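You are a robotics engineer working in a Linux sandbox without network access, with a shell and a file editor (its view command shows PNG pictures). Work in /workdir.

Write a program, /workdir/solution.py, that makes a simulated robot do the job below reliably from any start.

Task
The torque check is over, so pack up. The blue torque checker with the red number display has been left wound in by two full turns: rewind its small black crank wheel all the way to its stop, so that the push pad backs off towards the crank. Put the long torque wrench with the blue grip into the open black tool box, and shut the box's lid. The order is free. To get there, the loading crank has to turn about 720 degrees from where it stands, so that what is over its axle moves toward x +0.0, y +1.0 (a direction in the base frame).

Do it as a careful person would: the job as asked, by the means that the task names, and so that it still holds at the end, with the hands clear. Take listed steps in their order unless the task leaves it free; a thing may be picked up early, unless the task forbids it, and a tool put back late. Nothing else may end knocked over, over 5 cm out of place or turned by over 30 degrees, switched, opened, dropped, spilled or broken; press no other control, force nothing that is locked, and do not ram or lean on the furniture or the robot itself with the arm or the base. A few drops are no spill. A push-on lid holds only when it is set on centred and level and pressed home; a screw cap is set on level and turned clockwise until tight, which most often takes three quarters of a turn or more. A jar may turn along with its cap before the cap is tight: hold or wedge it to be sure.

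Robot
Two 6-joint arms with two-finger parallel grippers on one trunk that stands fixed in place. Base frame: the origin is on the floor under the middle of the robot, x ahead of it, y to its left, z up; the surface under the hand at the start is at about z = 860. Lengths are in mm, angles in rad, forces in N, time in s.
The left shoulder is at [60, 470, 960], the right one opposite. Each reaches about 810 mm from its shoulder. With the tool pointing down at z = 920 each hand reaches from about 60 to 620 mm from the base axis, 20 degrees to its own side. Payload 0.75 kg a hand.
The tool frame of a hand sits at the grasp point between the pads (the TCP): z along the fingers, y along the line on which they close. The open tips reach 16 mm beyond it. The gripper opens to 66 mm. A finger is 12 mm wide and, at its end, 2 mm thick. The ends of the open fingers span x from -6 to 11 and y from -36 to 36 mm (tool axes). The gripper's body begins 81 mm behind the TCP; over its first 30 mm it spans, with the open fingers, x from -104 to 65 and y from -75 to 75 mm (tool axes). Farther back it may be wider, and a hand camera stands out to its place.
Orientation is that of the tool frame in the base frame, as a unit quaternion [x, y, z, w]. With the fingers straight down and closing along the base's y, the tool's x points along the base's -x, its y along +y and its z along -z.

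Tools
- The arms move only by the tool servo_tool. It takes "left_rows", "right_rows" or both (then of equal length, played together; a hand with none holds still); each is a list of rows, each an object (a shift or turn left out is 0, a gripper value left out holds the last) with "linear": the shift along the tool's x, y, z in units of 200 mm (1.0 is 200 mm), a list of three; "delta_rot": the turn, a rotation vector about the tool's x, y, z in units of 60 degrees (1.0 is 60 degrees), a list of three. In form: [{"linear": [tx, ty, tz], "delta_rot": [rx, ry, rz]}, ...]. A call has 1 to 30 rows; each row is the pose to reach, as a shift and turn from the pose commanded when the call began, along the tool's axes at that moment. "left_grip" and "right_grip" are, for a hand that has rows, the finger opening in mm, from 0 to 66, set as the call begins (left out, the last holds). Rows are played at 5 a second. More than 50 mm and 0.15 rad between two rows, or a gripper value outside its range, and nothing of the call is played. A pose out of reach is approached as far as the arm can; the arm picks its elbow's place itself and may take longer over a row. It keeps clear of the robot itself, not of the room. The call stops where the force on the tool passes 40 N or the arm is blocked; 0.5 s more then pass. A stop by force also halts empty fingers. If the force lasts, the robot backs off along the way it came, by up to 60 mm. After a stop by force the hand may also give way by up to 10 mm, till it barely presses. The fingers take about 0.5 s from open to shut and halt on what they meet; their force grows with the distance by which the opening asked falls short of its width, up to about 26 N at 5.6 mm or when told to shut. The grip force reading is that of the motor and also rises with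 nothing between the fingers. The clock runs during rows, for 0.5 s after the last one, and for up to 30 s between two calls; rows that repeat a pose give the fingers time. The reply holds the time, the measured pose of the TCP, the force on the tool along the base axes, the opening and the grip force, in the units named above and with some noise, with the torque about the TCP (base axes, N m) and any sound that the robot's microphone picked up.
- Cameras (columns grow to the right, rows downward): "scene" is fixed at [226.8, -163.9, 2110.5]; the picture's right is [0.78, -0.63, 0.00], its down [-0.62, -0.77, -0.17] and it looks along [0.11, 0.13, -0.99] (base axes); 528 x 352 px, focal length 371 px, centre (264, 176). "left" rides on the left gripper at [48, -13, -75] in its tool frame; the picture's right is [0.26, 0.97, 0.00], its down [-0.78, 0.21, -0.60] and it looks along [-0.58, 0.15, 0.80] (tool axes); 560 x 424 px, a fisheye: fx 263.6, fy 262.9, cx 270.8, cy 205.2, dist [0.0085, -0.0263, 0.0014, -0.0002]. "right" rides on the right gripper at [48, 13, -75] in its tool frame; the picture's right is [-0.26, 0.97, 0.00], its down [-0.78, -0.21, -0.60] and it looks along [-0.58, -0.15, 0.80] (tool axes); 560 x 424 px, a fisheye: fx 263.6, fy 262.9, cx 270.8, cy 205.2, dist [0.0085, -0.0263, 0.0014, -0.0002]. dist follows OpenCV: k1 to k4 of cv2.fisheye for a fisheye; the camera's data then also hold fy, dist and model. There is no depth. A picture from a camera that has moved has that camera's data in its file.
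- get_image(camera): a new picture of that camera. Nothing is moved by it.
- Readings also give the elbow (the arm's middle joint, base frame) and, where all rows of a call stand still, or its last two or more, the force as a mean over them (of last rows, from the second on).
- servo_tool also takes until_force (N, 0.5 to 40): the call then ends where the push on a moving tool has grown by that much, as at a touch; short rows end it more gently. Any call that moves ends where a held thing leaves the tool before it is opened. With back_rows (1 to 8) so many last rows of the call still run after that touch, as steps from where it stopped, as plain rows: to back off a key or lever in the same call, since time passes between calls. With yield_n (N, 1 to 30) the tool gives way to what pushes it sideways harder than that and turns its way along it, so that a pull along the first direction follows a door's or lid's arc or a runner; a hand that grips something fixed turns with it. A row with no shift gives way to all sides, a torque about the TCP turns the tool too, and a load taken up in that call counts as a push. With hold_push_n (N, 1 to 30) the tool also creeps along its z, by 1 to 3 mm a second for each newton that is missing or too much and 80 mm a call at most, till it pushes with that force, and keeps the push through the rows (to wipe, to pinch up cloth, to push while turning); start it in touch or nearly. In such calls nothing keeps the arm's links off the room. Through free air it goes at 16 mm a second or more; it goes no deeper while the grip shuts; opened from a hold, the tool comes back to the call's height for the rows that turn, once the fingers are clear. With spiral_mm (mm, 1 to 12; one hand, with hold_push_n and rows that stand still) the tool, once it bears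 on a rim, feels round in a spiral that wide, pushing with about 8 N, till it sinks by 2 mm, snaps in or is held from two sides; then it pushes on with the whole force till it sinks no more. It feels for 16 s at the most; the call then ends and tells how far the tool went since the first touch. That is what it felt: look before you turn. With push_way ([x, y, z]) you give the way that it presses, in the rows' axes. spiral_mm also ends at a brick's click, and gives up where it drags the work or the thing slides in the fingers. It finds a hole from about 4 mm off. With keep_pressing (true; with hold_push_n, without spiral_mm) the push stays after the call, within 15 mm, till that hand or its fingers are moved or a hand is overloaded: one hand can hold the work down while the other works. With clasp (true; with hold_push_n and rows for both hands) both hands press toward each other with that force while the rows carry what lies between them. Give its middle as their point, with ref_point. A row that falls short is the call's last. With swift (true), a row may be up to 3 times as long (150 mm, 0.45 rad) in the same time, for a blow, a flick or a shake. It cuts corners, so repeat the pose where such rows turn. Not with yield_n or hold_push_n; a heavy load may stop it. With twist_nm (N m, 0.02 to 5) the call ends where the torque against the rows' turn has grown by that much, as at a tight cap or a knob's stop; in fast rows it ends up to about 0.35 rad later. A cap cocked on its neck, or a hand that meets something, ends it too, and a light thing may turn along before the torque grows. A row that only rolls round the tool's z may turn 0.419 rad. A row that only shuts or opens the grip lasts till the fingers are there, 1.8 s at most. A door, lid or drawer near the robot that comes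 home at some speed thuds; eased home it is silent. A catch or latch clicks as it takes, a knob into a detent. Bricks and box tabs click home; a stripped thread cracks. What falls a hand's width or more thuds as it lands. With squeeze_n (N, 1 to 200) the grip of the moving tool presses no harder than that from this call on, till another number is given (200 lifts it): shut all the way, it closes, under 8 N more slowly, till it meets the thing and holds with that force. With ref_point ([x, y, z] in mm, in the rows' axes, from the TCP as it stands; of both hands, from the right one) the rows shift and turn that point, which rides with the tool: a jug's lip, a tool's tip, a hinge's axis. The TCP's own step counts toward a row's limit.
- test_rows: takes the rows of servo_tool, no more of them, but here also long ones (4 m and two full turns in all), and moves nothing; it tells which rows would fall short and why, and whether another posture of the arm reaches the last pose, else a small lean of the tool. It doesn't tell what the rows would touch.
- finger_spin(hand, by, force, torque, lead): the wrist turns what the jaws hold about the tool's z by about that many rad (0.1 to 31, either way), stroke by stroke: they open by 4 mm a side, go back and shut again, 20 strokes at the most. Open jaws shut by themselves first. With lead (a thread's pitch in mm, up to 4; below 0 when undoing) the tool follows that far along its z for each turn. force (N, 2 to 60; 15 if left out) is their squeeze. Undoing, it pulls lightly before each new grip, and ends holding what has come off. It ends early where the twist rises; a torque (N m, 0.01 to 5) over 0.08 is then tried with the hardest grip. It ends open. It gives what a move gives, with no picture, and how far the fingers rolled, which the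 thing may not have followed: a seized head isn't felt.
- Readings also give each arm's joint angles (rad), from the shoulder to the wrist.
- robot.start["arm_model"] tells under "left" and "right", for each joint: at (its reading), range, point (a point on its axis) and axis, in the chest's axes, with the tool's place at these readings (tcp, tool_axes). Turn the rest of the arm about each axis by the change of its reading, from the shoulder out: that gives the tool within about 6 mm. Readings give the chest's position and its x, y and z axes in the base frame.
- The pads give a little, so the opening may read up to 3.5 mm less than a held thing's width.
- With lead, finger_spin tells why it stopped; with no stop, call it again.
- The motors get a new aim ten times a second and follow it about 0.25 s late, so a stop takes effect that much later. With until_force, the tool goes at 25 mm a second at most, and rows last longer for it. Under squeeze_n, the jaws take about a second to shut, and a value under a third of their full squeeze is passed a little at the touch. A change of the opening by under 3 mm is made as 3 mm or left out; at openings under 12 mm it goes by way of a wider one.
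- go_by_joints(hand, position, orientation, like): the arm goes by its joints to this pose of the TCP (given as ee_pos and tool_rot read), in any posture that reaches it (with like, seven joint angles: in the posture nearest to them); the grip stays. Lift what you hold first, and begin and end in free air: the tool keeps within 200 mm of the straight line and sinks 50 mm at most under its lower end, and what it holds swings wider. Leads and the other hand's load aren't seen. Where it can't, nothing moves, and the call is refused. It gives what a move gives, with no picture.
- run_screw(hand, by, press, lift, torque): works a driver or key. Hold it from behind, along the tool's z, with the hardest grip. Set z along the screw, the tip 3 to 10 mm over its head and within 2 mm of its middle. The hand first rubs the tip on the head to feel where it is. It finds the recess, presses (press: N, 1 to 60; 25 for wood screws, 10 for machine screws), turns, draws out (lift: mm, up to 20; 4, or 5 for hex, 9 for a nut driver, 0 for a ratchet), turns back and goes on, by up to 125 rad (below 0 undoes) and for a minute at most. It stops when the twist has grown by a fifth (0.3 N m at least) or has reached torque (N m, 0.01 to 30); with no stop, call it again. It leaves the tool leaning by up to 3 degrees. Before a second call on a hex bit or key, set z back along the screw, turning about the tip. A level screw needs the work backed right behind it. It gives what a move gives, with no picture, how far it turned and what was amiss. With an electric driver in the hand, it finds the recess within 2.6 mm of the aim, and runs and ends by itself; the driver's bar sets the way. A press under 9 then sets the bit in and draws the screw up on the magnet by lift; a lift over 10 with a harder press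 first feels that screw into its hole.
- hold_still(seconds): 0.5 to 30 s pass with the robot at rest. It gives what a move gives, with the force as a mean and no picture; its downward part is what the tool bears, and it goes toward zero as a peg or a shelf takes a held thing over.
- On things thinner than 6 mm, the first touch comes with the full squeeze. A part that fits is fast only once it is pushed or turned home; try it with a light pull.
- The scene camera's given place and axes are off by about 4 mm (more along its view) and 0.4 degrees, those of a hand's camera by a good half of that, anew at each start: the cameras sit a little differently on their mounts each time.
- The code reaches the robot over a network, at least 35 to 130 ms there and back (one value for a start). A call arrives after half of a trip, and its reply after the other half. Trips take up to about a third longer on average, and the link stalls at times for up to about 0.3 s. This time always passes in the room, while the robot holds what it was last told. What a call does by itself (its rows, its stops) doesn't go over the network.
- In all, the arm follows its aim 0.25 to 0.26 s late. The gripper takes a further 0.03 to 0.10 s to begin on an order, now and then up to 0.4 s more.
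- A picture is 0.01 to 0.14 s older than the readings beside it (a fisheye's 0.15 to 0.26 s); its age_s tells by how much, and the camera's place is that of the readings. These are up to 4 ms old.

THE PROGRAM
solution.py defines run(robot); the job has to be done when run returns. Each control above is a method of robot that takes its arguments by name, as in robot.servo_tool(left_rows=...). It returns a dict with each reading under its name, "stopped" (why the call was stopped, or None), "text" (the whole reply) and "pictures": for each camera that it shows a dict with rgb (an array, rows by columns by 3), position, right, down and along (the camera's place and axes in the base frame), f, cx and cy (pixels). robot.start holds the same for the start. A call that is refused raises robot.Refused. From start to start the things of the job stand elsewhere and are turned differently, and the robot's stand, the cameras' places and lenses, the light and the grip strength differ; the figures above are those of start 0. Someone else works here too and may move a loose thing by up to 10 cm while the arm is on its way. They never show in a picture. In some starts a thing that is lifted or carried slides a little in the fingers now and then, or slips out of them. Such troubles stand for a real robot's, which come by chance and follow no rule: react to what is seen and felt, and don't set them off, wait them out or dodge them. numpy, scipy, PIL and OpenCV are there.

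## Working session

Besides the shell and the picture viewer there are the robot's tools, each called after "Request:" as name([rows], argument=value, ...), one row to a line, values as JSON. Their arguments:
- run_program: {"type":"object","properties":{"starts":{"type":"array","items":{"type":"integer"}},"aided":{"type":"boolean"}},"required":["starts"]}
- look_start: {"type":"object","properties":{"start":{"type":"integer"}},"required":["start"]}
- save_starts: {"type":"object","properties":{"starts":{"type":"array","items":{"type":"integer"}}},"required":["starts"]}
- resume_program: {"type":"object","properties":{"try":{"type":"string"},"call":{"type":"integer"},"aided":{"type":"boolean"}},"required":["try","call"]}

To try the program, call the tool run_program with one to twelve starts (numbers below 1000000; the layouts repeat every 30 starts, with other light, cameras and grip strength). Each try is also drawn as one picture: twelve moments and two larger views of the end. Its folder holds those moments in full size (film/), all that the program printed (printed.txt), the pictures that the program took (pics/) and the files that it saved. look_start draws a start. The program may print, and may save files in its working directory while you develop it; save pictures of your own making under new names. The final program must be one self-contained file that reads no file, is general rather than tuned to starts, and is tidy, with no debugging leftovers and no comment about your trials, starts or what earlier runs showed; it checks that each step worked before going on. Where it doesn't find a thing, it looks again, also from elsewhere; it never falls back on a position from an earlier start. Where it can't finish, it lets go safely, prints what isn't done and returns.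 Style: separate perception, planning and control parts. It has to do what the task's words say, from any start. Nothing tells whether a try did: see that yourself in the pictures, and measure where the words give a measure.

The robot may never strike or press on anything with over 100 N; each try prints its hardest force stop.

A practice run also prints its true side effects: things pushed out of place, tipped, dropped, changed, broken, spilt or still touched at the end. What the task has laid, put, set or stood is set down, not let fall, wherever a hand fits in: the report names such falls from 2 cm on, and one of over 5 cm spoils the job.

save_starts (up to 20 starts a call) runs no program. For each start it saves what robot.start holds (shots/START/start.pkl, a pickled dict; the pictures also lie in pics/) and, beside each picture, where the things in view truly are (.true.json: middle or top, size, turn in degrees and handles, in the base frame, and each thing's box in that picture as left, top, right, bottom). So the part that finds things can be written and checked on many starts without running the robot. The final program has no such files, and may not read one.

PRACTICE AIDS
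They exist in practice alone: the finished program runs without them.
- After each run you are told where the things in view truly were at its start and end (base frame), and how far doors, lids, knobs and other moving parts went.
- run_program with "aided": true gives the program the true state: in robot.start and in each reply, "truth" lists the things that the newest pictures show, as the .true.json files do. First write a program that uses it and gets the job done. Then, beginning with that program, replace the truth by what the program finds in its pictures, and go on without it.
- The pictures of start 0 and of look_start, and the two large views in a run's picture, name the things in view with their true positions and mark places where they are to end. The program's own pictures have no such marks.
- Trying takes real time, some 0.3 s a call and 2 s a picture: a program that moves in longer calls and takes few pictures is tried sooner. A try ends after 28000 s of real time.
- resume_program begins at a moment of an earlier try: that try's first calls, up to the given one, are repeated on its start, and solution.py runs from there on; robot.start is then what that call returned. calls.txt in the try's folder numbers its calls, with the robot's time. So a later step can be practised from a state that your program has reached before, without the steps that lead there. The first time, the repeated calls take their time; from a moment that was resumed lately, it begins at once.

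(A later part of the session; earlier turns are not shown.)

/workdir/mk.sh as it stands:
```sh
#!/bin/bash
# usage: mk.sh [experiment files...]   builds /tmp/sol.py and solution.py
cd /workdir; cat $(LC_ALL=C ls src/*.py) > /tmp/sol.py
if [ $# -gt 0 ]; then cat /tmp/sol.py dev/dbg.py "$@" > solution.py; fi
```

```bash
cd /workdir; cat -n src/h_task.py | sed 's/^ *//' 
```

```text
1	
2	
3	class Workplace:
4	    """The two arms, and what the cameras have shown of the bench."""
5	    SPOTS = [(430, y, BENCH) for y in (-350, 350, 0)]
6	
7	    def __init__(self, robot):
8	        self.robot = robot
9	        self.arms = {side: Arm(robot, side) for side in ("left", "right")}
10	        self.kins = {side: arm.kin for side, arm in self.arms.items()}
11	        self.scene = self.box = self.checker = self.wrench = None
12	        self.clutter, self.doubts, self.clicks_at_rest = [], [], 0
13	
14	    @property
15	    def joints(self):
16	        return {side: arm.joints for side, arm in self.arms.items()}
17	
18	    @property
19	    def clicks(self):
20	        return self.clicks_at_rest + sum(arm.clicks for arm in self.arms.values())
21	
22	    def view(self, camera):
23	        reply = self.robot.get_image(camera=camera)
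24	        picture = reply["pictures"][camera]
25	        self.clicks_at_rest += "click" in reply["text"]
26	        if camera == "scene":
27	            parts = [arm_spheres(arm.kin, arm.joints, hand_spheres(arm.opening, tips=True)) for arm in self.arms.values()]
28	            return View(picture, np.vstack([np.column_stack(part) for part in parts]))
29	        arm = self.arms[camera]
30	        fingers = finger_spheres(arm.opening)
31	        return View(picture, np.column_stack([carry(arm.pose, fingers[:, :3]), fingers[:, 3]]))
32	
33	    def search(self, name, find, open_box=None):
34	        """Looks for a thing in the scene; failing that, with the hands elsewhere and with their cameras."""
35	        found = find(self.scene)
36	        for spot in ([open_box.pose[:3, 3]] if open_box else []) + self.SPOTS:
37	            if found is not None:
38	                break
39	            rating, side, pose = plan_lookout(self.kins, spot, self.obstacles(self.box, self.checker))
40	            if rating > 0:
41	                self.travel(self.arms[side], pose)
42	                view = self.view(side)
43	                if open_box:
44	                    align_view(view, self.arms[side].pose, open_box)
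45	                found = find(view) or find(self.view("scene"))
46	                self.go_home(self.arms[side])
47	        if found is None:
48	            raise Trouble(f"the {name} is not to be seen")
49	        return found
50	
51	    def survey(self, with_wrench=False):
52	        """Brings the hands out of the way and finds the things anew."""
53	        for arm in self.arms.values():
54	            self.go_home(arm)
55	        self.scene = self.view("scene")
56	        self.box = self.search("tool box", lambda view: find_box(view, self.box))
57	        self.checker = find_checker(self.scene, solids_of(self.box)) or self.checker
58	        self.wrench = None
59	        if with_wrench:
60	            self.wrench = self.search("wrench", lambda view: find_wrench(view, self.box, solids_of(self.checker)),
61	                                      self.box if self.box.is_open else None)
62	        self.clutter = find_clutter(self.scene, solids_of(self.box, self.checker, self.wrench))
63	
64	    def casts_doubt(self, known, seen):
65	        """Tells whether a sighting belies a thing's known place. An arm in view can mislead, so a repeat does not."""
66	        if alike(known, seen) or any(alike(known, place) and alike(seen, sighting) for place, sighting in self.doubts):
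67	            return False
68	        self.doubts.append((known, seen))
69	        return True
70	
71	    def box_has_moved(self, view):
72	        """Tells whether the view shows the box elsewhere than it was known to be, and notes its new place."""
73	        seen = find_box(view, self.box)
74	        if seen is None or seen.is_open != self.box.is_open or not self.casts_doubt(self.box, seen):
75	            return False
76	        self.box = seen
77	        return True
78	
79	    def obstacles(self, *things):
80	        """For each arm: the things, the other arm, the room and the clutter."""
81	        common = BENCH_SOLIDS + (self.checker.surroundings() if self.checker else []) + self.clutter + solids_of(*things)
82	        return {side: common + arm_solids(other.kin, other.joints)
83	                for side, other in zip(self.arms, reversed(self.arms.values()))}
84	
85	    def travel(self, arm, goal):
86	        """Takes an arm to a goal around all that is known."""
87	        arm.travel(goal, self.obstacles(self.box, self.checker, self.wrench)[arm.side])
88	
89	    def go_home(self, arm):
90	        if np.linalg.norm(arm.short_of(arm.home)) > 20:
91	            self.travel(arm, arm.home)
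92	
93	
94	def chosen(plan, what):
95	    """The arm's side and the details of a rated plan, if it is good enough."""
96	    rating, side, details = plan
97	    if rating < -32:
98	        raise Trouble(f"no hand has the room and reach to {what}")
99	    return side, details
100	
101	
102	class WrenchJob:
103	    """Takes the wrench from where it lies and lays it on the floor of the box."""
104	    undone = "the wrench is not laid in the box"
105	    SHAFT_READS, TIGHT, DROOPS = (12, 19.5), 6, rad(15)
106	
107	    def __init__(self, place):
108	        self.place, self.taken_from = place, None
109	        self.in_box = self.unset = False
110	        self.droops = 0
111	
112	    def is_done(self):
113	        place, self.in_box = self.place, False
114	        for arm in self.carriers():
115	            self.put_back(arm)
116	        place.survey(with_wrench=True)
117	        self.in_box = place.box.holds(place.wrench.ends()).all()
118	        return self.in_box and not self.unset
119	
120	    def work(self):
121	        place = self.place
122	        if not place.box.is_open:
123	            raise Trouble("the lid of the box is not open")
124	        setting = place.kins, place.wrench, place.box, place.obstacles(place.box, place.checker)
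125	        picking = plan_pick(*setting)
126	        if picking[0] < self.TIGHT and not self.in_box:
127	            sliding = plan_sliding(*setting, free_slides(place.scene, place.wrench))
128	            if sliding[0] > picking[0] + 5:
129	                side, (grasp, shift) = chosen(sliding, "slide the wrench clear")
130	                return self.slide(place.arms[side], grasp, shift)
131	        side, grasp = chosen(picking, "move the wrench")
132	        arm, in_hand = place.arms[side], np.linalg.inv(grasp)
133	        self.take(arm, grasp)
134	        self.lift(arm, in_hand)
135	        return self.lay_in_box(arm, self.carry_over_box(arm, in_hand))
136	
137	    def holding(self, arm):
138	        return self.SHAFT_READS[0] < arm.opening < self.SHAFT_READS[1]
139	
140	    def check_hold(self, arm):
141	        if not self.holding(arm):
142	            raise Trouble("the wrench's shaft is not in the fingers")
143	
144	    def check_still(self):
145	        """Makes sure that nobody has moved the wrench or the box."""
146	        place = self.place
147	        view = place.view("scene")
148	        if place.box_has_moved(view):
149	            raise Trouble("the box has been moved")
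150	        if place.casts_doubt(place.wrench, find_wrench(view, place.box, solids_of(place.checker), place.wrench)):
151	            raise Trouble("the wrench is not where it was")
152	
153	    def approach(self, arm, grasp):
154	        """Brings the open fingers over the wrench, and returns its pose as this arm's readings have it."""
155	        place, wrench = self.place, self.place.wrench
156	        arm.grip(PICK_OPENING)
157	        place.travel(arm, shifted(wrench.pose @ grasp, LOOK_HEIGHT * Z))
158	        self.check_still()
159	        arm.settle(shifted(wrench.pose @ grasp, CLOSE_LOOK_HEIGHT * Z), 15)
160	        self.check_still()
161	        wrench = sight_lying_wrench(place.view(arm.side), wrench, LIGHT if self.in_box else COOL) or wrench
162	        arm.settle(shifted(wrench.pose @ grasp, 45 * Z))
163	        return wrench.pose
164	
165	    def come_down(self, arm, hold):
166	        """Lowers the fingers around the wrench to the ground that it lies on, and shuts them."""
167	        arm.grip(AROUND_OPENING)
168	        arm.move(shifted(hold, 22 * Z), 8)
169	        arm.touch_down(shifted(hold, 22 * Z), 40)
170	        self.pinch(arm)
171	
172	    def pinch(self, arm):
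173	        arm.grip(DROP_OPENING - 3)
174	        arm.touch_down(arm.pose, 16)
175	        arm.grip(0)
176	
177	    def regrip(self, arm, hold):
178	        arm.grip(AROUND_OPENING - 3)
179	        arm.move(shifted(hold, 3 * Z), 8)
180	        self.pinch(arm)
181	
182	    def leave(self, arm):
183	        arm.grip(AROUND_OPENING)
184	        arm.move(shifted(arm.pose, 60 * Z), 12)
185	
186	    def slide(self, arm, grasp, shift):
187	        lying = self.approach(arm, grasp)
188	        try:
189	            self.come_down(arm, lying @ grasp)
190	            if arm.opening < self.SHAFT_READS[0]:
191	                raise Trouble("the wrench is not in the fingers")
192	            arm.move(shifted(arm.pose, 3 * Z))
193	            arm.move(shifted(arm.pose, shift), 6)
194	        finally:
195	            self.leave(arm)
196	
197	    def take(self, arm, grasp):
198	        """Takes the wrench's shaft where it balances, which is measured from the start of its grip."""
199	        lying, way = self.approach(arm, grasp), way_to_grip(grasp)
200	        try:
201	            self.come_down(arm, lying @ grasp)
202	            self.check_hold(arm)
203	            first, along = arm.pose, lying[:3, 0]
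204	            self.regrip(arm, shifted(first, (self.feel_for_grip(arm, along, way) - way) * along))
205	            self.check_hold(arm)
206	        except Trouble:
207	            self.leave(arm)
208	            raise
209	
210	    def feel_for_grip(self, arm, along, aim):
211	        """How far along the shaft the fingers begin to shut on the thick grip, which is expected at `aim`."""
212	        first, thin, thick = arm.pose, -np.inf, np.inf
213	        for _ in range(6):
214	            self.regrip(arm, shifted(first, aim * along))
215	            if arm.opening > self.SHAFT_READS[1]:
216	                thick = -arm.short_of(first) @ along
217	            else:
218	                self.check_hold(arm)
219	                thin = -arm.short_of(first) @ along
220	            aim = thick - 12 if np.isinf(thin) else thin + 12 if np.isinf(thick) else (thin + thick) / 2
221	            if thick - thin < 10:
222	                return aim
223	        raise Trouble("the wrench's grip is not to be felt")
224	
225	    def lift(self, arm, in_hand):
226	        """Lifts the wrench and looks whether it stays level. If not, a new hold is tried, but only twice."""
227	        self.place.wrench, self.taken_from, self.unset = None, arm.pose, True
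228	        arm.load = wrench_spheres(in_hand)
229	        arm.move(shifted(self.taken_from, LOOK_HEIGHT * Z), 12)
230	        self.check_hold(arm)
231	        droop = held_wrench_droop(self.place.view(arm.side), Wrench(arm.pose @ unrolled(in_hand)))
232	        if abs(droop) > self.DROOPS:
233	            arm.load = wrench_spheres(unrolled(in_hand) @ frame(rotation=turn(Y, droop)))
234	            self.droops += 1
235	            if self.droops <= 2:
236	                raise Trouble("the wrench droops in the fingers")
237	
238	    def carry_over_box(self, arm, in_hand):
239	        """Brings the wrench over the box, looks how it lies in the fingers, and returns its way down."""
240	        place, sighted = self.place, False
241	        for _ in range(5):
242	            solids = place.obstacles(place.box, place.checker)[arm.side]
243	            rating, path = plan_placing(arm.kin, place.box, in_hand, solids, arm.joints)
244	            chosen((rating, arm.side, path), "lay the wrench in the box")
245	            if sighted and len(pose_line(arm.pose, path[0], 36, rad(12))) == 1:
246	                return np.array([arm.pose, *path[1:]])
247	            place.travel(arm, path[0])
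248	            self.check_hold(arm)
249	            view = place.view("scene")
250	            sighted = not place.box_has_moved(view)
251	            slide = held_wrench_slide(view, Wrench(arm.pose @ in_hand), place.box.solids())
252	            in_hand = shifted(in_hand, slide * in_hand[:3, 0])
253	        raise Trouble("the wrench can't be lined up with the box")
254	
255	    def lay_in_box(self, arm, path):
256	        way = pose_way(path[:-1], 12, 0.04)
257	        try:
258	            arm.follow(way[1:])
259	            arm.settle(way[-1])
260	            self.set_down(arm, way[-1], 56, DROP_OPENING)
261	        finally:
262	            arm.back_out(way)
263	
264	    def set_down(self, arm, start, reach, opening):
265	        arm.touch_down(start, reach)
266	        self.check_hold(arm)
267	        arm.grip(opening)
268	        self.unset = False
269	
270	    def carriers(self):
271	        """The arms that hold the wrench; one that it has slipped from is marked as empty."""
272	        for arm in self.place.arms.values():
273	            if not self.holding(arm):
274	                arm.load = NO_LOAD
275	        return [arm for arm in self.place.arms.values() if arm.is_loaded]
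276	
277	    def put_back(self, arm):
278	        """Sets the held wrench down where it was taken from."""
279	        over, near = (shifted(self.taken_from, height * Z) for height in (LOOK_HEIGHT, 20))
280	        self.place.travel(arm, over)
281	        arm.move(near, 8)
282	        self.set_down(arm, near, 32, AROUND_OPENING)
283	        arm.move(over, 12)
284	
285	    def give_up(self):
286	        """Sets a wrench that is still held down on whatever lies below."""
287	        for arm in self.carriers():
288	            with reporting(self.place.robot):
289	                self.set_down(arm, arm.pose, arm.pose[2, 3] - BENCH, AROUND_OPENING)
290	                self.leave(arm)
291	
292	
293	class LidJob:
294	    """Tips the lid forward and presses it into its catch."""
295	    undone = "the lid of the box is not shut and latched"
296	
297	    def __init__(self, place):
298	        self.place, self.clicks_before = place, place.clicks
299	
300	    def is_done(self):
301	        self.place.survey()
302	        return not self.place.box.is_open and self.place.clicks > self.clicks_before
303	
304	    def work(self):
305	        if self.place.box.is_open:
306	            self.tip()
307	        else:
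308	            self.press()
309	
310	    def reach_for(self, planner, what):
311	        """Plans a stroke on the lid and brings the shut fingers to its start."""
312	        place = self.place
313	        side, path = chosen(planner(place.kins, place.joints, place.box, place.obstacles(place.checker)), what)
314	        arm = place.arms[side]
315	        arm.grip(0)
316	        place.travel(arm, path[0])
317	        if place.box_has_moved(place.view("scene")):
318	            raise Trouble("the box has been moved")
319	        return arm, path
320	
321	    def tip(self):
322	        place = self.place
323	        arm, path = self.reach_for(plan_tipping, "tip the lid")
324	        way = pose_way(path, 10)
325	        try:
326	            arm.follow(way[1:])
327	        except Trouble:
328	            arm.back_out(way)
329	            raise
330	        place.box = find_box(place.view("scene"), place.box) or replace(place.box, lid=Box.ON_CATCH)
331	
332	    def press(self):
333	        arm, (over, on) = self.reach_for(plan_pressing, "press the lid")
334	        clicks = arm.clicks
335	        arm.move(shifted(on, 18 * Z), 8)
336	        for depth in range(-12, 53, 4):
337	            if not arm.attempt([shifted(on, -depth * Z)]) or arm.clicks > clicks:
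338	                break
339	        arm.move(over, 12)
340	
341	
342	class CrankJob:
343	    """Turns the crank stroke by stroke, with a look after each, until it goes no farther."""
344	    undone = "the crank is not wound back to its stop"
345	    WOUND_IN, STALLED = rad(720), rad(8)
346	    OPENING, SQUEEZE, WHEEL_READS = 36, 20, (8, 18)
347	
348	    def __init__(self, place):
349	        self.place, self.at_stop = place, False
350	        self.first_angle, self.angle = None, 0.0
351	
352	    def is_done(self):
353	        self.place.survey()
354	        return self.at_stop
355	
356	    def work(self):
357	        place = self.place
358	        if place.checker is None:
359	            place.checker = place.search("torque checker", lambda view: find_checker(view, solids_of(place.box)))
360	        side, (lean, roll) = chosen(plan_cranking(place.kins, place.checker, place.obstacles(place.box)), "turn the crank")
361	        arm, lookout = place.arms[side], crank_lookout(place.checker, lean)
362	        checker = self.sight(arm, lookout)
363	        while self.angle - self.first_angle < 1.6 * self.WOUND_IN:
364	            before = self.angle
365	            resisted = not self.stroke(arm, *crank_stroke(checker, lean, roll, self.angle))
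366	            checker = self.sight(arm, lookout)
367	            if self.angle - before < self.STALLED:
368	                self.at_stop = resisted and self.angle - self.first_angle > 0.96 * self.WOUND_IN
369	                if self.at_stop:
370	                    return
371	                raise Trouble("the crank did not follow the hand")
372	        raise Trouble("the crank turns on without a stop")
373	
374	    def sight(self, arm, lookout):
375	        """Notes how the crank stands, and returns the checker's place as this arm's readings have it."""
376	        place = self.place
377	        arm.grip(66)
378	        place.travel(arm, lookout)
379	        seen = sight_crank(place.view(arm.side), arm.pose, place.checker, solids_of(place.box))
380	        if seen is None:
381	            raise Trouble("the hand's camera does not show the crank")
382	        checker, angle = seen
383	        self.angle += wrap(angle - self.angle)
384	        if self.first_angle is None:
385	            self.first_angle = self.angle
386	        return checker
387	
388	    def stroke(self, arm, pinch, path):
389	        """Takes the crank along a path. Returns False if it resisted on the way."""
390	        back = -70 * path[0, :3, 2]
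391	        arm.grip(self.OPENING if pinch else 0)
392	        self.place.travel(arm, shifted(path[0], back))
393	        try:
394	            arm.settle(path[0], 10)
395	            if pinch:
396	                arm.grip(0, self.SQUEEZE)
397	                if not self.WHEEL_READS[0] < arm.opening < self.WHEEL_READS[1]:
398	                    raise Trouble("the crank's wheel is not in the fingers")
399	            return arm.drive(path)
400	        finally:
401	            arm.relax()
402	            if pinch:
403	                arm.grip(self.OPENING)
404	            arm.move(shifted(arm.pose, back), 12)
405	
406	
407	@contextmanager
408	def reporting(robot):
409	    """Prints what goes wrong, and lets the program go on."""
410	    try:
411	        yield
412	    except (Trouble, robot.Refused) as trouble:
413	        print(f"Trouble: {trouble}")
414	
415	
416	def carry_out(job, tries):
417	    """Works at a job until it checks out as done."""
418	    for tries_left in range(tries, -1, -1):
419	        with reporting(job.place.robot):
420	            if job.is_done():
421	                return True
422	            if tries_left:
423	                job.work()
424	    return False
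425	
426	
427	def run(robot):
428	    place, undone = Workplace(robot), []
429	    wrench = WrenchJob(place)
430	    if not carry_out(wrench, 12):
431	        wrench.give_up()
432	        undone.append(wrench.undone)
433	    if not (wrench.in_box and carry_out(LidJob(place), 7)):
434	        undone.append(LidJob.undone)
435	    if not carry_out(CrankJob(place), 8):
436	        undone.append(CrankJob.undone)
437	    print("Not done: " + "; ".join(undone) if undone else "All done.")
```

```bash
cd /workdir; sed -i 's/if arm.opening > self.SHAFT_READS\[1\]:/if arm.opening >= self.SHAFT_READS[1]:/' src/h_task.py; grep -n "SHAFT_READS" src/h_task.py; ./mk.sh dev/none.py; python -c "import ast;ast.parse(open('solution.py').read())"; ls runs | sed 's/.*_start//' | sort -n | uniq -c | tr '\n' ' '
```

```text
105:    SHAFT_READS, TIGHT, DROOPS = (12, 19.5), 6, rad(15)
138:        return self.SHAFT_READS[0] < arm.opening < self.SHAFT_READS[1]
190:            if arm.opening < self.SHAFT_READS[0]:
215:            if arm.opening >= self.SHAFT_READS[1]:
      7 0       4 1       1 2       1 3       3 4      12 5      11 6       5 7       2 8       4 9       1 10       1 11       1 12       1 15       1 18       1 19       1 30       2 31       1 32       2 33       1 34       1 36       4 37       1 39       3 40       2 41       1 42       1 43       3 44       1 45       1 46       1 47       3 49       1 64       1 71       1 79       1 94       1 96       1 104       1 122       1 131 
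```

Request:
run_program(starts=[60,63,68,70,72,73,75,77], aided=true)

```text
start 60: the program ran to its end; ended at 451 s after 224 calls; force stops 0; side effects: none; picture: runs/037_start60/film.png
truly, at the start (base frame, mm): loading crank middle [458.0, 370.0, 919.0], turned to 720.0 degrees (shut 0.0, open 1080.0); torque wrench middle [414.0, -419.0, 873.0], turned 0.0 degrees; tool box middle [447.0, -216.0, 921.0], turned -18.0 degrees; tool box lid middle [502.0, -50.0, 1077.0], turned to 105.0 degrees (shut 0.0, open 105.0); tool battery middle [500.0, -559.0, 892.0], turned -90.0 degrees; torque checker push pad middle [574.0, 370.0, 919.0], slid to -0.0 (shut 0.0, open 26.0); red rag middle [403.0, -751.0, 861.0], its own corners [[274.0, -688.0, 861.0], [336.0, -875.0, 862.0], [525.0, -813.0, 861.0], [463.0, -626.0, 861.0]], 100% lying open
truly, at the end (base frame, mm): loading crank middle [458.0, 370.0, 919.0], turned to 0.0 degrees (shut 0.0, open 1080.0); tool box middle [447.0, -216.0, 922.0], turned -18.0 degrees; tool box lid middle [447.0, -217.0, 1027.0], turned to -0.0 degrees (shut 0.0, open 105.0); torque checker screw nut middle [519.0, 370.0, 919.0], slid to 0.0 (shut -1.0, open 37.0); tool battery middle [500.0, -559.0, 892.0], turned -90.0 degrees; torque checker push pad middle [550.0, 370.0, 919.0], slid to -0.0 (shut 0.0, open 26.0); red rag middle [403.0, -751.0, 861.0], its own corners [[274.0, -688.0, 861.0], [336.0, -875.0, 862.0], [525.0, -813.0, 861.0], [463.0, -626.0, 861.0]], 100% lying open
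truly, parts that move: loading crank turns from 0 (shut) to 1080 (open) degrees: 720 at the start, -0 to 720 on the way, 0 at the end; tool box lid turns from 0 (shut) to 105 (open) degrees: 105 at the start, -0 to 105 on the way, -0 at the end; torque checker push pad slides from 0 (shut) to 26 (open) mm: -0 at the start, -0 to -0 on the way, -0 at the end; thirty millimetre black bolt drawer slides from 0 (shut) to 126 (open) mm: 0 at the start, 0 to 0 on the way, 0 at the end; battery charger power switch turns from 0 (shut) to 90 (open) degrees: 0 at the start, 0 to 0 on the way, 0 at the end; twelve millimetre black bolt drawer slides from 0 (shut) to 126 (open) mm: 0 at the start, 0 to 0 on the way, 0 at the end; thirty-five millimetre black bolt drawer slides from 0 (shut) to 126 (open) mm: 0 at the start, 0 to 0 on the way, 0 at the end; sixteen millimetre black bolt drawer slides from 0 (shut) to 126 (open) mm: 0 at the start, 0 to 0 on the way, 0 at the end
All done.

start 63: the program ran to its end; ended at 635 s after 344 calls; force stops 0; side effects: none; picture: runs/037_start63/film.png
truly, at the start (base frame, mm): loading crank middle [458.0, 470.0, 919.0], turned to 720.0 degrees (shut 0.0, open 1080.0); torque wrench middle [400.0, -204.0, 873.0], turned 177.0 degrees; tool box middle [329.0, 70.0, 921.0], turned -90.0 degrees; tool box lid middle [504.0, 70.0, 1077.0], turned to 105.0 degrees (shut 0.0, open 105.0); tool battery middle [464.0, -350.0, 892.0], turned -90.0 degrees; red rag middle [403.0, -651.0, 861.0], its own corners [[274.0, -588.0, 861.0], [336.0, -775.0, 862.0], [525.0, -713.0, 861.0], [463.0, -526.0, 861.0]], 100% lying open; torque checker push pad middle [574.0, 470.0, 919.0], slid to -0.0 (shut 0.0, open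 26.0)
truly, at the end (base frame, mm): loading crank middle [458.0, 470.0, 919.0], turned to 0.0 degrees (shut 0.0, open 1080.0); torque wrench middle [348.0, 71.0, 877.0], turned -90.0 degrees; tool box middle [329.0, 70.0, 922.0], turned -90.0 degrees; tool box lid middle [328.0, 70.0, 1027.0], turned to -0.0 degrees (shut 0.0, open 105.0); torque checker screw nut middle [519.0, 470.0, 919.0], slid to 0.0 (shut -1.0, open 37.0); tool battery middle [464.0, -350.0, 892.0], turned -90.0 degrees; torque checker push pad middle [550.0, 470.0, 919.0], slid to -0.0 (shut 0.0, open 26.0); red rag middle [403.0, -651.0, 861.0], its own corners [[274.0, -588.0, 861.0], [336.0, -775.0, 862.0], [525.0, -713.0, 861.0], [463.0, -526.0, 861.0]], 100% lying open
truly, parts that move: loading crank turns from 0 (shut) to 1080 (open) degrees: 720 at the start, -0 to 720 on the way, 0 at the end; tool box lid turns from 0 (shut) to 105 (open) degrees: 105 at the start, -0 to 105 on the way, -0 at the end; torque checker push pad slides from 0 (shut) to 26 (open) mm: -0 at the start, -0 to -0 on the way, -0 at the end; thirty millimetre black bolt drawer slides from 0 (shut) to 126 (open) mm: 0 at the start, 0 to 0 on the way, 0 at the end; twelve millimetre black bolt drawer slides from 0 (shut) to 126 (open) mm: 0 at the start, 0 to 0 on the way, 0 at the end; twelve millimetre brass bolt drawer slides from 0 (shut) to 126 (open) mm: 0 at the start, 0 to 0 on the way, 0 at the end; thirty millimetre stainless bolt drawer slides from 0 (shut) to 126 (open) mm: 0 at the start, 0 to 0 on the way, 0 at the end; thirty-five millimetre black bolt drawer slides from 0 (shut) to 126 (open) mm: 0 at the start, 0 to 0 on the way, 0 at the end
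Trouble: the wrench is not where it was
Trouble: the wrench's grip is not to be felt
All done.

start 68: the program ran to its end; ended at 1176 s after 549 calls; force stops 3, the hardest at 43 N; side effects: tool box was pushed out of place; battery was pushed out of place; wrench is still touched; picture: runs/037_start68/film.png
truly, at the start (base frame, mm): loading crank middle [558.0, 420.0, 919.0], turned to 720.0 degrees (shut 0.0, open 1080.0); torque wrench middle [536.0, -183.0, 873.0], turned 173.0 degrees; tool box middle [424.0, 110.0, 921.0], turned -88.0 degrees; tool box lid middle [598.0, 115.0, 1077.0], turned to 105.0 degrees (shut 0.0, open 105.0); red rag middle [503.0, -701.0, 861.0], its own corners [[374.0, -638.0, 861.0], [436.0, -825.0, 862.0], [625.0, -763.0, 861.0], [563.0, -576.0, 861.0]], 100% lying open; tool battery middle [600.0, -301.0, 892.0], turned -90.0 degrees; torque checker push pad middle [674.0, 420.0, 919.0], slid to -0.0 (shut 0.0, open 26.0)
truly, at the end (base frame, mm): loading crank middle [558.0, 420.0, 919.0], turned to 0.0 degrees (shut 0.0, open 1080.0); torque wrench middle [297.0, -470.0, 1159.0], turned -179.0 degrees; tool box middle [482.0, -267.0, 922.0], turned -116.0 degrees; tool box lid middle [639.0, -344.0, 1077.0], turned to 105.0 degrees (shut 0.0, open 105.0); torque checker screw nut middle [619.0, 420.0, 919.0], slid to 0.0 (shut -1.0, open 37.0); torque checker push pad middle [650.0, 420.0, 919.0], slid to -0.0 (shut 0.0, open 26.0); red rag middle [503.0, -701.0, 861.0], its own corners [[374.0, -638.0, 861.0], [436.0, -825.0, 862.0], [625.0, -763.0, 861.0], [563.0, -576.0, 861.0]], 100% lying open
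truly, parts that move: loading crank turns from 0 (shut) to 1080 (open) degrees: 720 at the start, -0 to 720 on the way, 0 at the end; tool box lid turns from 0 (shut) to 105 (open) degrees: 105 at the start, 105 to 105 on the way, 105 at the end; torque checker push pad slides from 0 (shut) to 26 (open) mm: -0 at the start, -0 to -0 on the way, -0 at the end; thirty millimetre black bolt drawer slides from 0 (shut) to 126 (open) mm: 0 at the start, 0 to 0 on the way, 0 at the end; twelve millimetre black bolt drawer slides from 0 (shut) to 126 (open) mm: 0 at the start, 0 to 0 on the way, 0 at the end; twelve millimetre brass bolt drawer slides from 0 (shut) to 126 (open) mm: 0 at the start, 0 to 0 on the way, 0 at the end; thirty millimetre stainless bolt drawer slides from 0 (shut) to 126 (open) mm: 0 at the start, 0 to 0 on the way, 0 at the end; battery charger power switch turns from 0 (shut) to 90 (open) degrees: 0 at the start, 0 to 0.1 on the way, 0 at the end
Trouble: the wrench is not where it was
Trouble: the right arm was stopped: stopped in row 3 (right hand): the force on the tool passed its limit at 43 N (the readings are from after the stop); the commanded pose is now the measured one
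Trouble: the wrench droops in the fingers
Trouble: the wrench droops in the fingers
Trouble: no hand has the room and reach to lay the wrench in the box
Trouble: the right arm was stopped: stopped in row 6 (right hand): the force on the tool passed its limit at 40 N (the readings are from after the stop); the commanded pose is now the measured one
Trouble: the right arm was stopped: stopped in row 8 (right hand): the force on the tool passed its limit at 41 N (the readings are from after the stop); the commanded pose is now the measured one
Trouble: no hand has the room and reach to move the wrench
Trouble: the wrench is not to be seen
Trouble: the wrench is not to be seen
Trouble: the wrench is not to be seen
Not done: the wrench is not laid in the box; the lid of the box is not shut and latched

start 70: the program ran to its end; ended at 579 s after 268 calls; force stops 0; side effects: none; picture: runs/037_start70/film.png
truly, at the start (base frame, mm): loading crank middle [558.0, 370.0, 919.0], turned to 720.0 degrees (shut 0.0, open 1080.0); torque wrench middle [546.0, -415.0, 873.0], turned -175.0 degrees; tool box middle [470.0, -84.0, 921.0], turned 79.0 degrees; tool box lid middle [299.0, -50.0, 1077.0], turned to 105.0 degrees (shut 0.0, open 105.0); tool battery middle [600.0, -493.0, 892.0], turned -90.0 degrees
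truly, at the end (base frame, mm): loading crank middle [558.0, 370.0, 919.0], turned to -0.0 degrees (shut 0.0, open 1080.0); tool box middle [470.0, -84.0, 922.0], turned 79.0 degrees; tool box lid middle [471.0, -84.0, 1027.0], turned to -0.0 degrees (shut 0.0, open 105.0); tool battery middle [600.0, -493.0, 892.0], turned -90.0 degrees; torque checker screw nut middle [618.0, 370.0, 919.0], slid to -0.0 (shut -1.0, open 37.0); torque checker push pad middle [650.0, 370.0, 919.0], slid to -0.0 (shut 0.0, open 26.0)
truly, parts that move: loading crank turns from 0 (shut) to 1080 (open) degrees: 720 at the start, -0 to 720 on the way, -0 at the end; tool box lid turns from 0 (shut) to 105 (open) degrees: 105 at the start, -0 to 105 on the way, -0 at the end; thirty millimetre black bolt drawer slides from 0 (shut) to 126 (open) mm: 0 at the start, 0 to 0 on the way, 0 at the end; twelve millimetre black bolt drawer slides from 0 (shut) to 126 (open) mm: 0 at the start, 0 to 0 on the way, 0 at the end; thirty-five millimetre black bolt drawer slides from 0 (shut) to 126 (open) mm: 0 at the start, 0 to 0 on the way, 0 at the end; sixteen millimetre black bolt drawer slides from 0 (shut) to 126 (open) mm: 0 at the start, 0 to 0 on the way, 0 at the end; twelve millimetre brass bolt drawer slides from 0 (shut) to 126 (open) mm: 0 at the start, 0 to 0 on the way, 0 at the end; sixteen millimetre brass bolt drawer slides from 0 (shut) to 126 (open) mm: 0 at the start, 0 to 0 on the way, 0 at the end
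Trouble: the wrench is not where it was
Trouble: the wrench is not where it was
All done.

start 72: the program ran to its end; ended at 544 s after 239 calls; force stops 0; side effects: none; picture: runs/037_start72/film.png
truly, at the start (base frame, mm): loading crank middle [558.0, 420.0, 919.0], turned to 720.0 degrees (shut 0.0, open 1080.0); torque wrench middle [423.0, -383.0, 873.0], turned -94.0 degrees; tool box middle [414.0, 20.0, 921.0], turned -90.0 degrees; tool box lid middle [589.0, 20.0, 1077.0], turned to 105.0 degrees (shut 0.0, open 105.0); tool battery middle [549.0, -400.0, 892.0], turned -90.0 degrees; red rag middle [503.0, -701.0, 861.0], its own corners [[374.0, -638.0, 861.0], [436.0, -825.0, 862.0], [625.0, -763.0, 861.0], [563.0, -576.0, 861.0]], 100% lying open; torque checker push pad middle [674.0, 420.0, 919.0], slid to -0.0 (shut 0.0, open 26.0)
truly, at the end (base frame, mm): loading crank middle [558.0, 420.0, 919.0], turned to -0.0 degrees (shut 0.0, open 1080.0); tool box middle [414.0, 20.0, 922.0], turned -90.0 degrees; tool box lid middle [413.0, 20.0, 1027.0], turned to -0.0 degrees (shut 0.0, open 105.0); tool battery middle [549.0, -400.0, 892.0], turned -90.0 degrees; torque checker screw nut middle [618.0, 420.0, 919.0], slid to -0.0 (shut -1.0, open 37.0); torque checker push pad middle [650.0, 420.0, 919.0], slid to -0.0 (shut 0.0, open 26.0); red rag middle [503.0, -701.0, 861.0], its own corners [[374.0, -638.0, 861.0], [436.0, -825.0, 862.0], [625.0, -763.0, 861.0], [563.0, -576.0, 861.0]], 100% lying open
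truly, parts that move: loading crank turns from 0 (shut) to 1080 (open) degrees: 720 at the start, -0 to 720 on the way, -0 at the end; tool box lid turns from 0 (shut) to 105 (open) degrees: 105 at the start, -0 to 105 on the way, -0 at the end; torque checker push pad slides from 0 (shut) to 26 (open) mm: -0 at the start, -0 to -0 on the way, -0 at the end; battery charger power switch turns from 0 (shut) to 90 (open) degrees: 0 at the start, 0 to 0 on the way, 0 at the end; torque checker screw nut slides from -1 (shut) to 37 (open) mm: 10.7 at the start, -0 to 10.7 on the way, -0 at the end
All done.

start 73: the program ran to its end; ended at 476 s after 238 calls; force stops 0; side effects: none; picture: runs/037_start73/film.png
truly, at the start (base frame, mm): loading crank middle [508.0, 420.0, 919.0], turned to 720.0 degrees (shut 0.0, open 1080.0); torque wrench middle [456.0, -342.0, 873.0], turned 179.0 degrees; tool box middle [411.0, 2.0, 921.0], turned -86.0 degrees; tool box lid middle [585.0, 14.0, 1077.0], turned to 105.0 degrees (shut 0.0, open 105.0); tool battery middle [550.0, -451.0, 892.0], turned -90.0 degrees; torque checker push pad middle [624.0, 420.0, 919.0], slid to -0.0 (shut 0.0, open 26.0); red rag middle [453.0, -701.0, 861.0], its own corners [[324.0, -638.0, 861.0], [386.0, -825.0, 862.0], [575.0, -763.0, 861.0], [513.0, -576.0, 861.0]], 100% lying open
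truly, at the end (base frame, mm): loading crank middle [508.0, 420.0, 919.0], turned to 0.0 degrees (shut 0.0, open 1080.0); torque wrench middle [420.0, 1.0, 877.0], turned -87.0 degrees; tool box middle [411.0, 2.0, 922.0], turned -86.0 degrees; tool box lid middle [410.0, 2.0, 1027.0], turned to -0.0 degrees (shut 0.0, open 105.0); torque checker screw nut middle [569.0, 420.0, 919.0], slid to 0.0 (shut -1.0, open 37.0); tool battery middle [550.0, -451.0, 892.0], turned -90.0 degrees; torque checker push pad middle [600.0, 420.0, 919.0], slid to -0.0 (shut 0.0, open 26.0); red rag middle [453.0, -701.0, 861.0], its own corners [[324.0, -638.0, 861.0], [386.0, -825.0, 862.0], [575.0, -763.0, 861.0], [513.0, -576.0, 861.0]], 100% lying open
truly, parts that move: loading crank turns from 0 (shut) to 1080 (open) degrees: 720 at the start, -0 to 720 on the way, 0 at the end; tool box lid turns from 0 (shut) to 105 (open) degrees: 105 at the start, -0 to 105 on the way, -0 at the end; torque checker push pad slides from 0 (shut) to 26 (open) mm: -0 at the start, -0 to -0 on the way, -0 at the end; thirty millimetre black bolt drawer slides from 0 (shut) to 126 (open) mm: 0 at the start, 0 to 0 on the way, 0 at the end; twelve millimetre black bolt drawer slides from 0 (shut) to 126 (open) mm: 0 at the start, 0 to 0 on the way, 0 at the end; twelve millimetre brass bolt drawer slides from 0 (shut) to 126 (open) mm: 0 at the start, 0 to 0 on the way, 0 at the end; thirty-five millimetre black bolt drawer slides from 0 (shut) to 126 (open) mm: 0 at the start, 0 to 0 on the way, 0 at the end; sixteen millimetre black bolt drawer slides from 0 (shut) to 126 (open) mm: 0 at the start, 0 to 0 on the way, 0 at the end
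All done.

start 75: the program ran to its end; ended at 538 s after 272 calls; force stops 0; side effects: none; picture: runs/037_start75/film.png
truly, at the start (base frame, mm): loading crank middle [508.0, 470.0, 919.0], turned to 720.0 degrees (shut 0.0, open 1080.0); torque wrench middle [515.0, -184.0, 873.0], turned -13.0 degrees; tool box middle [431.0, 106.0, 921.0], turned -98.0 degrees; tool box lid middle [604.0, 82.0, 1077.0], turned to 105.0 degrees (shut 0.0, open 105.0); red rag middle [453.0, -651.0, 861.0], its own corners [[324.0, -588.0, 861.0], [386.0, -775.0, 862.0], [575.0, -713.0, 861.0], [513.0, -526.0, 861.0]], 100% lying open; tool battery middle [550.0, -299.0, 892.0], turned -90.0 degrees; torque checker push pad middle [624.0, 470.0, 919.0], slid to -0.0 (shut 0.0, open 26.0)
truly, at the end (base frame, mm): loading crank middle [508.0, 470.0, 919.0], turned to -0.0 degrees (shut 0.0, open 1080.0); torque wrench middle [425.0, 101.0, 877.0], turned 82.0 degrees; tool box middle [431.0, 106.0, 922.0], turned -98.0 degrees; tool box lid middle [430.0, 106.0, 1027.0], turned to -0.0 degrees (shut 0.0, open 105.0); torque checker screw nut middle [568.0, 470.0, 919.0], slid to -0.0 (shut -1.0, open 37.0); torque checker push pad middle [600.0, 470.0, 919.0], slid to -0.0 (shut 0.0, open 26.0); red rag middle [453.0, -651.0, 861.0], its own corners [[324.0, -588.0, 861.0], [386.0, -775.0, 862.0], [575.0, -713.0, 861.0], [513.0, -526.0, 861.0]], 100% lying open; tool battery middle [550.0, -299.0, 892.0], turned -90.0 degrees
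truly, parts that move: loading crank turns from 0 (shut) to 1080 (open) degrees: 720 at the start, -0 to 720 on the way, -0 at the end; tool box lid turns from 0 (shut) to 105 (open) degrees: 105 at the start, -0 to 105 on the way, -0 at the end; torque checker push pad slides from 0 (shut) to 26 (open) mm: -0 at the start, -0 to -0 on the way, -0 at the end; twelve millimetre black bolt drawer slides from 0 (shut) to 126 (open) mm: 0 at the start, 0 to 0 on the way, 0 at the end; thirty millimetre black bolt drawer slides from 0 (shut) to 126 (open) mm: 0 at the start, 0 to 0 on the way, 0 at the end; thirty millimetre stainless bolt drawer slides from 0 (shut) to 126 (open) mm: 0 at the start, 0 to 0 on the way, 0 at the end; sixteen millimetre black bolt drawer slides from 0 (shut) to 126 (open) mm: 0 at the start, 0 to 0 on the way, 0 at the end; twelve millimetre brass bolt drawer slides from 0 (shut) to 126 (open) mm: 0 at the start, 0 to 0 on the way, 0 at the end
All done.

start 77: the program ran to its end; ended at 439 s after 211 calls; force stops 0; side effects: none; picture: runs/037_start77/film.png
truly, at the start (base frame, mm): loading crank middle [508.0, 420.0, 919.0], turned to 720.0 degrees (shut 0.0, open 1080.0); torque wrench middle [410.0, -280.0, 873.0], turned -76.0 degrees; tool box middle [388.0, 107.0, 921.0], turned 85.0 degrees; tool box lid middle [214.0, 122.0, 1077.0], turned to 105.0 degrees (shut 0.0, open 105.0); tool battery middle [501.0, -400.0, 892.0], turned -90.0 degrees; torque checker push pad middle [624.0, 420.0, 919.0], slid to -0.0 (shut 0.0, open 26.0); red rag middle [453.0, -701.0, 861.0], its own corners [[324.0, -638.0, 861.0], [386.0, -825.0, 862.0], [575.0, -763.0, 861.0], [513.0, -576.0, 861.0]], 100%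 lying open
truly, at the end (base frame, mm): loading crank middle [508.0, 420.0, 919.0], turned to 0.0 degrees (shut 0.0, open 1080.0); tool box middle [388.0, 107.0, 922.0], turned 85.0 degrees; tool box lid middle [389.0, 107.0, 1027.0], turned to -0.0 degrees (shut 0.0, open 105.0); tool battery middle [501.0, -400.0, 892.0], turned -90.0 degrees; torque checker screw nut middle [568.0, 420.0, 919.0], slid to -0.0 (shut -1.0, open 37.0); torque checker push pad middle [600.0, 420.0, 919.0], slid to -0.0 (shut 0.0, open 26.0); red rag middle [453.0, -701.0, 861.0], its own corners [[324.0, -638.0, 861.0], [386.0, -825.0, 862.0], [575.0, -763.0, 861.0], [513.0, -576.0, 861.0]], 100% lying open
truly, parts that move: loading crank turns from 0 (shut) to 1080 (open) degrees: 720 at the start, -0 to 720 on the way, 0 at the end; tool box lid turns from 0 (shut) to 105 (open) degrees: 105 at the start, -0 to 105 on the way, -0 at the end; torque checker push pad slides from 0 (shut) to 26 (open) mm: -0 at the start, -0 to -0 on the way, -0 at the end; battery charger power switch turns from 0 (shut) to 90 (open) degrees: 0 at the start, 0 to 0 on the way, 0 at the end; thirty millimetre black bolt drawer slides from 0 (shut) to 126 (open) mm: 0 at the start, 0 to 0 on the way, 0 at the end; twelve millimetre black bolt drawer slides from 0 (shut) to 126 (open) mm: 0 at the start, 0 to 0 on the way, 0 at the end; twelve millimetre brass bolt drawer slides from 0 (shut) to 126 (open) mm: 0 at the start, 0 to 0 on the way, 0 at the end; sixteen millimetre brass bolt drawer slides from 0 (shut) to 126 (open) mm: 0 at the start, 0 to 0 on the way, 0 at the end
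All done.
```

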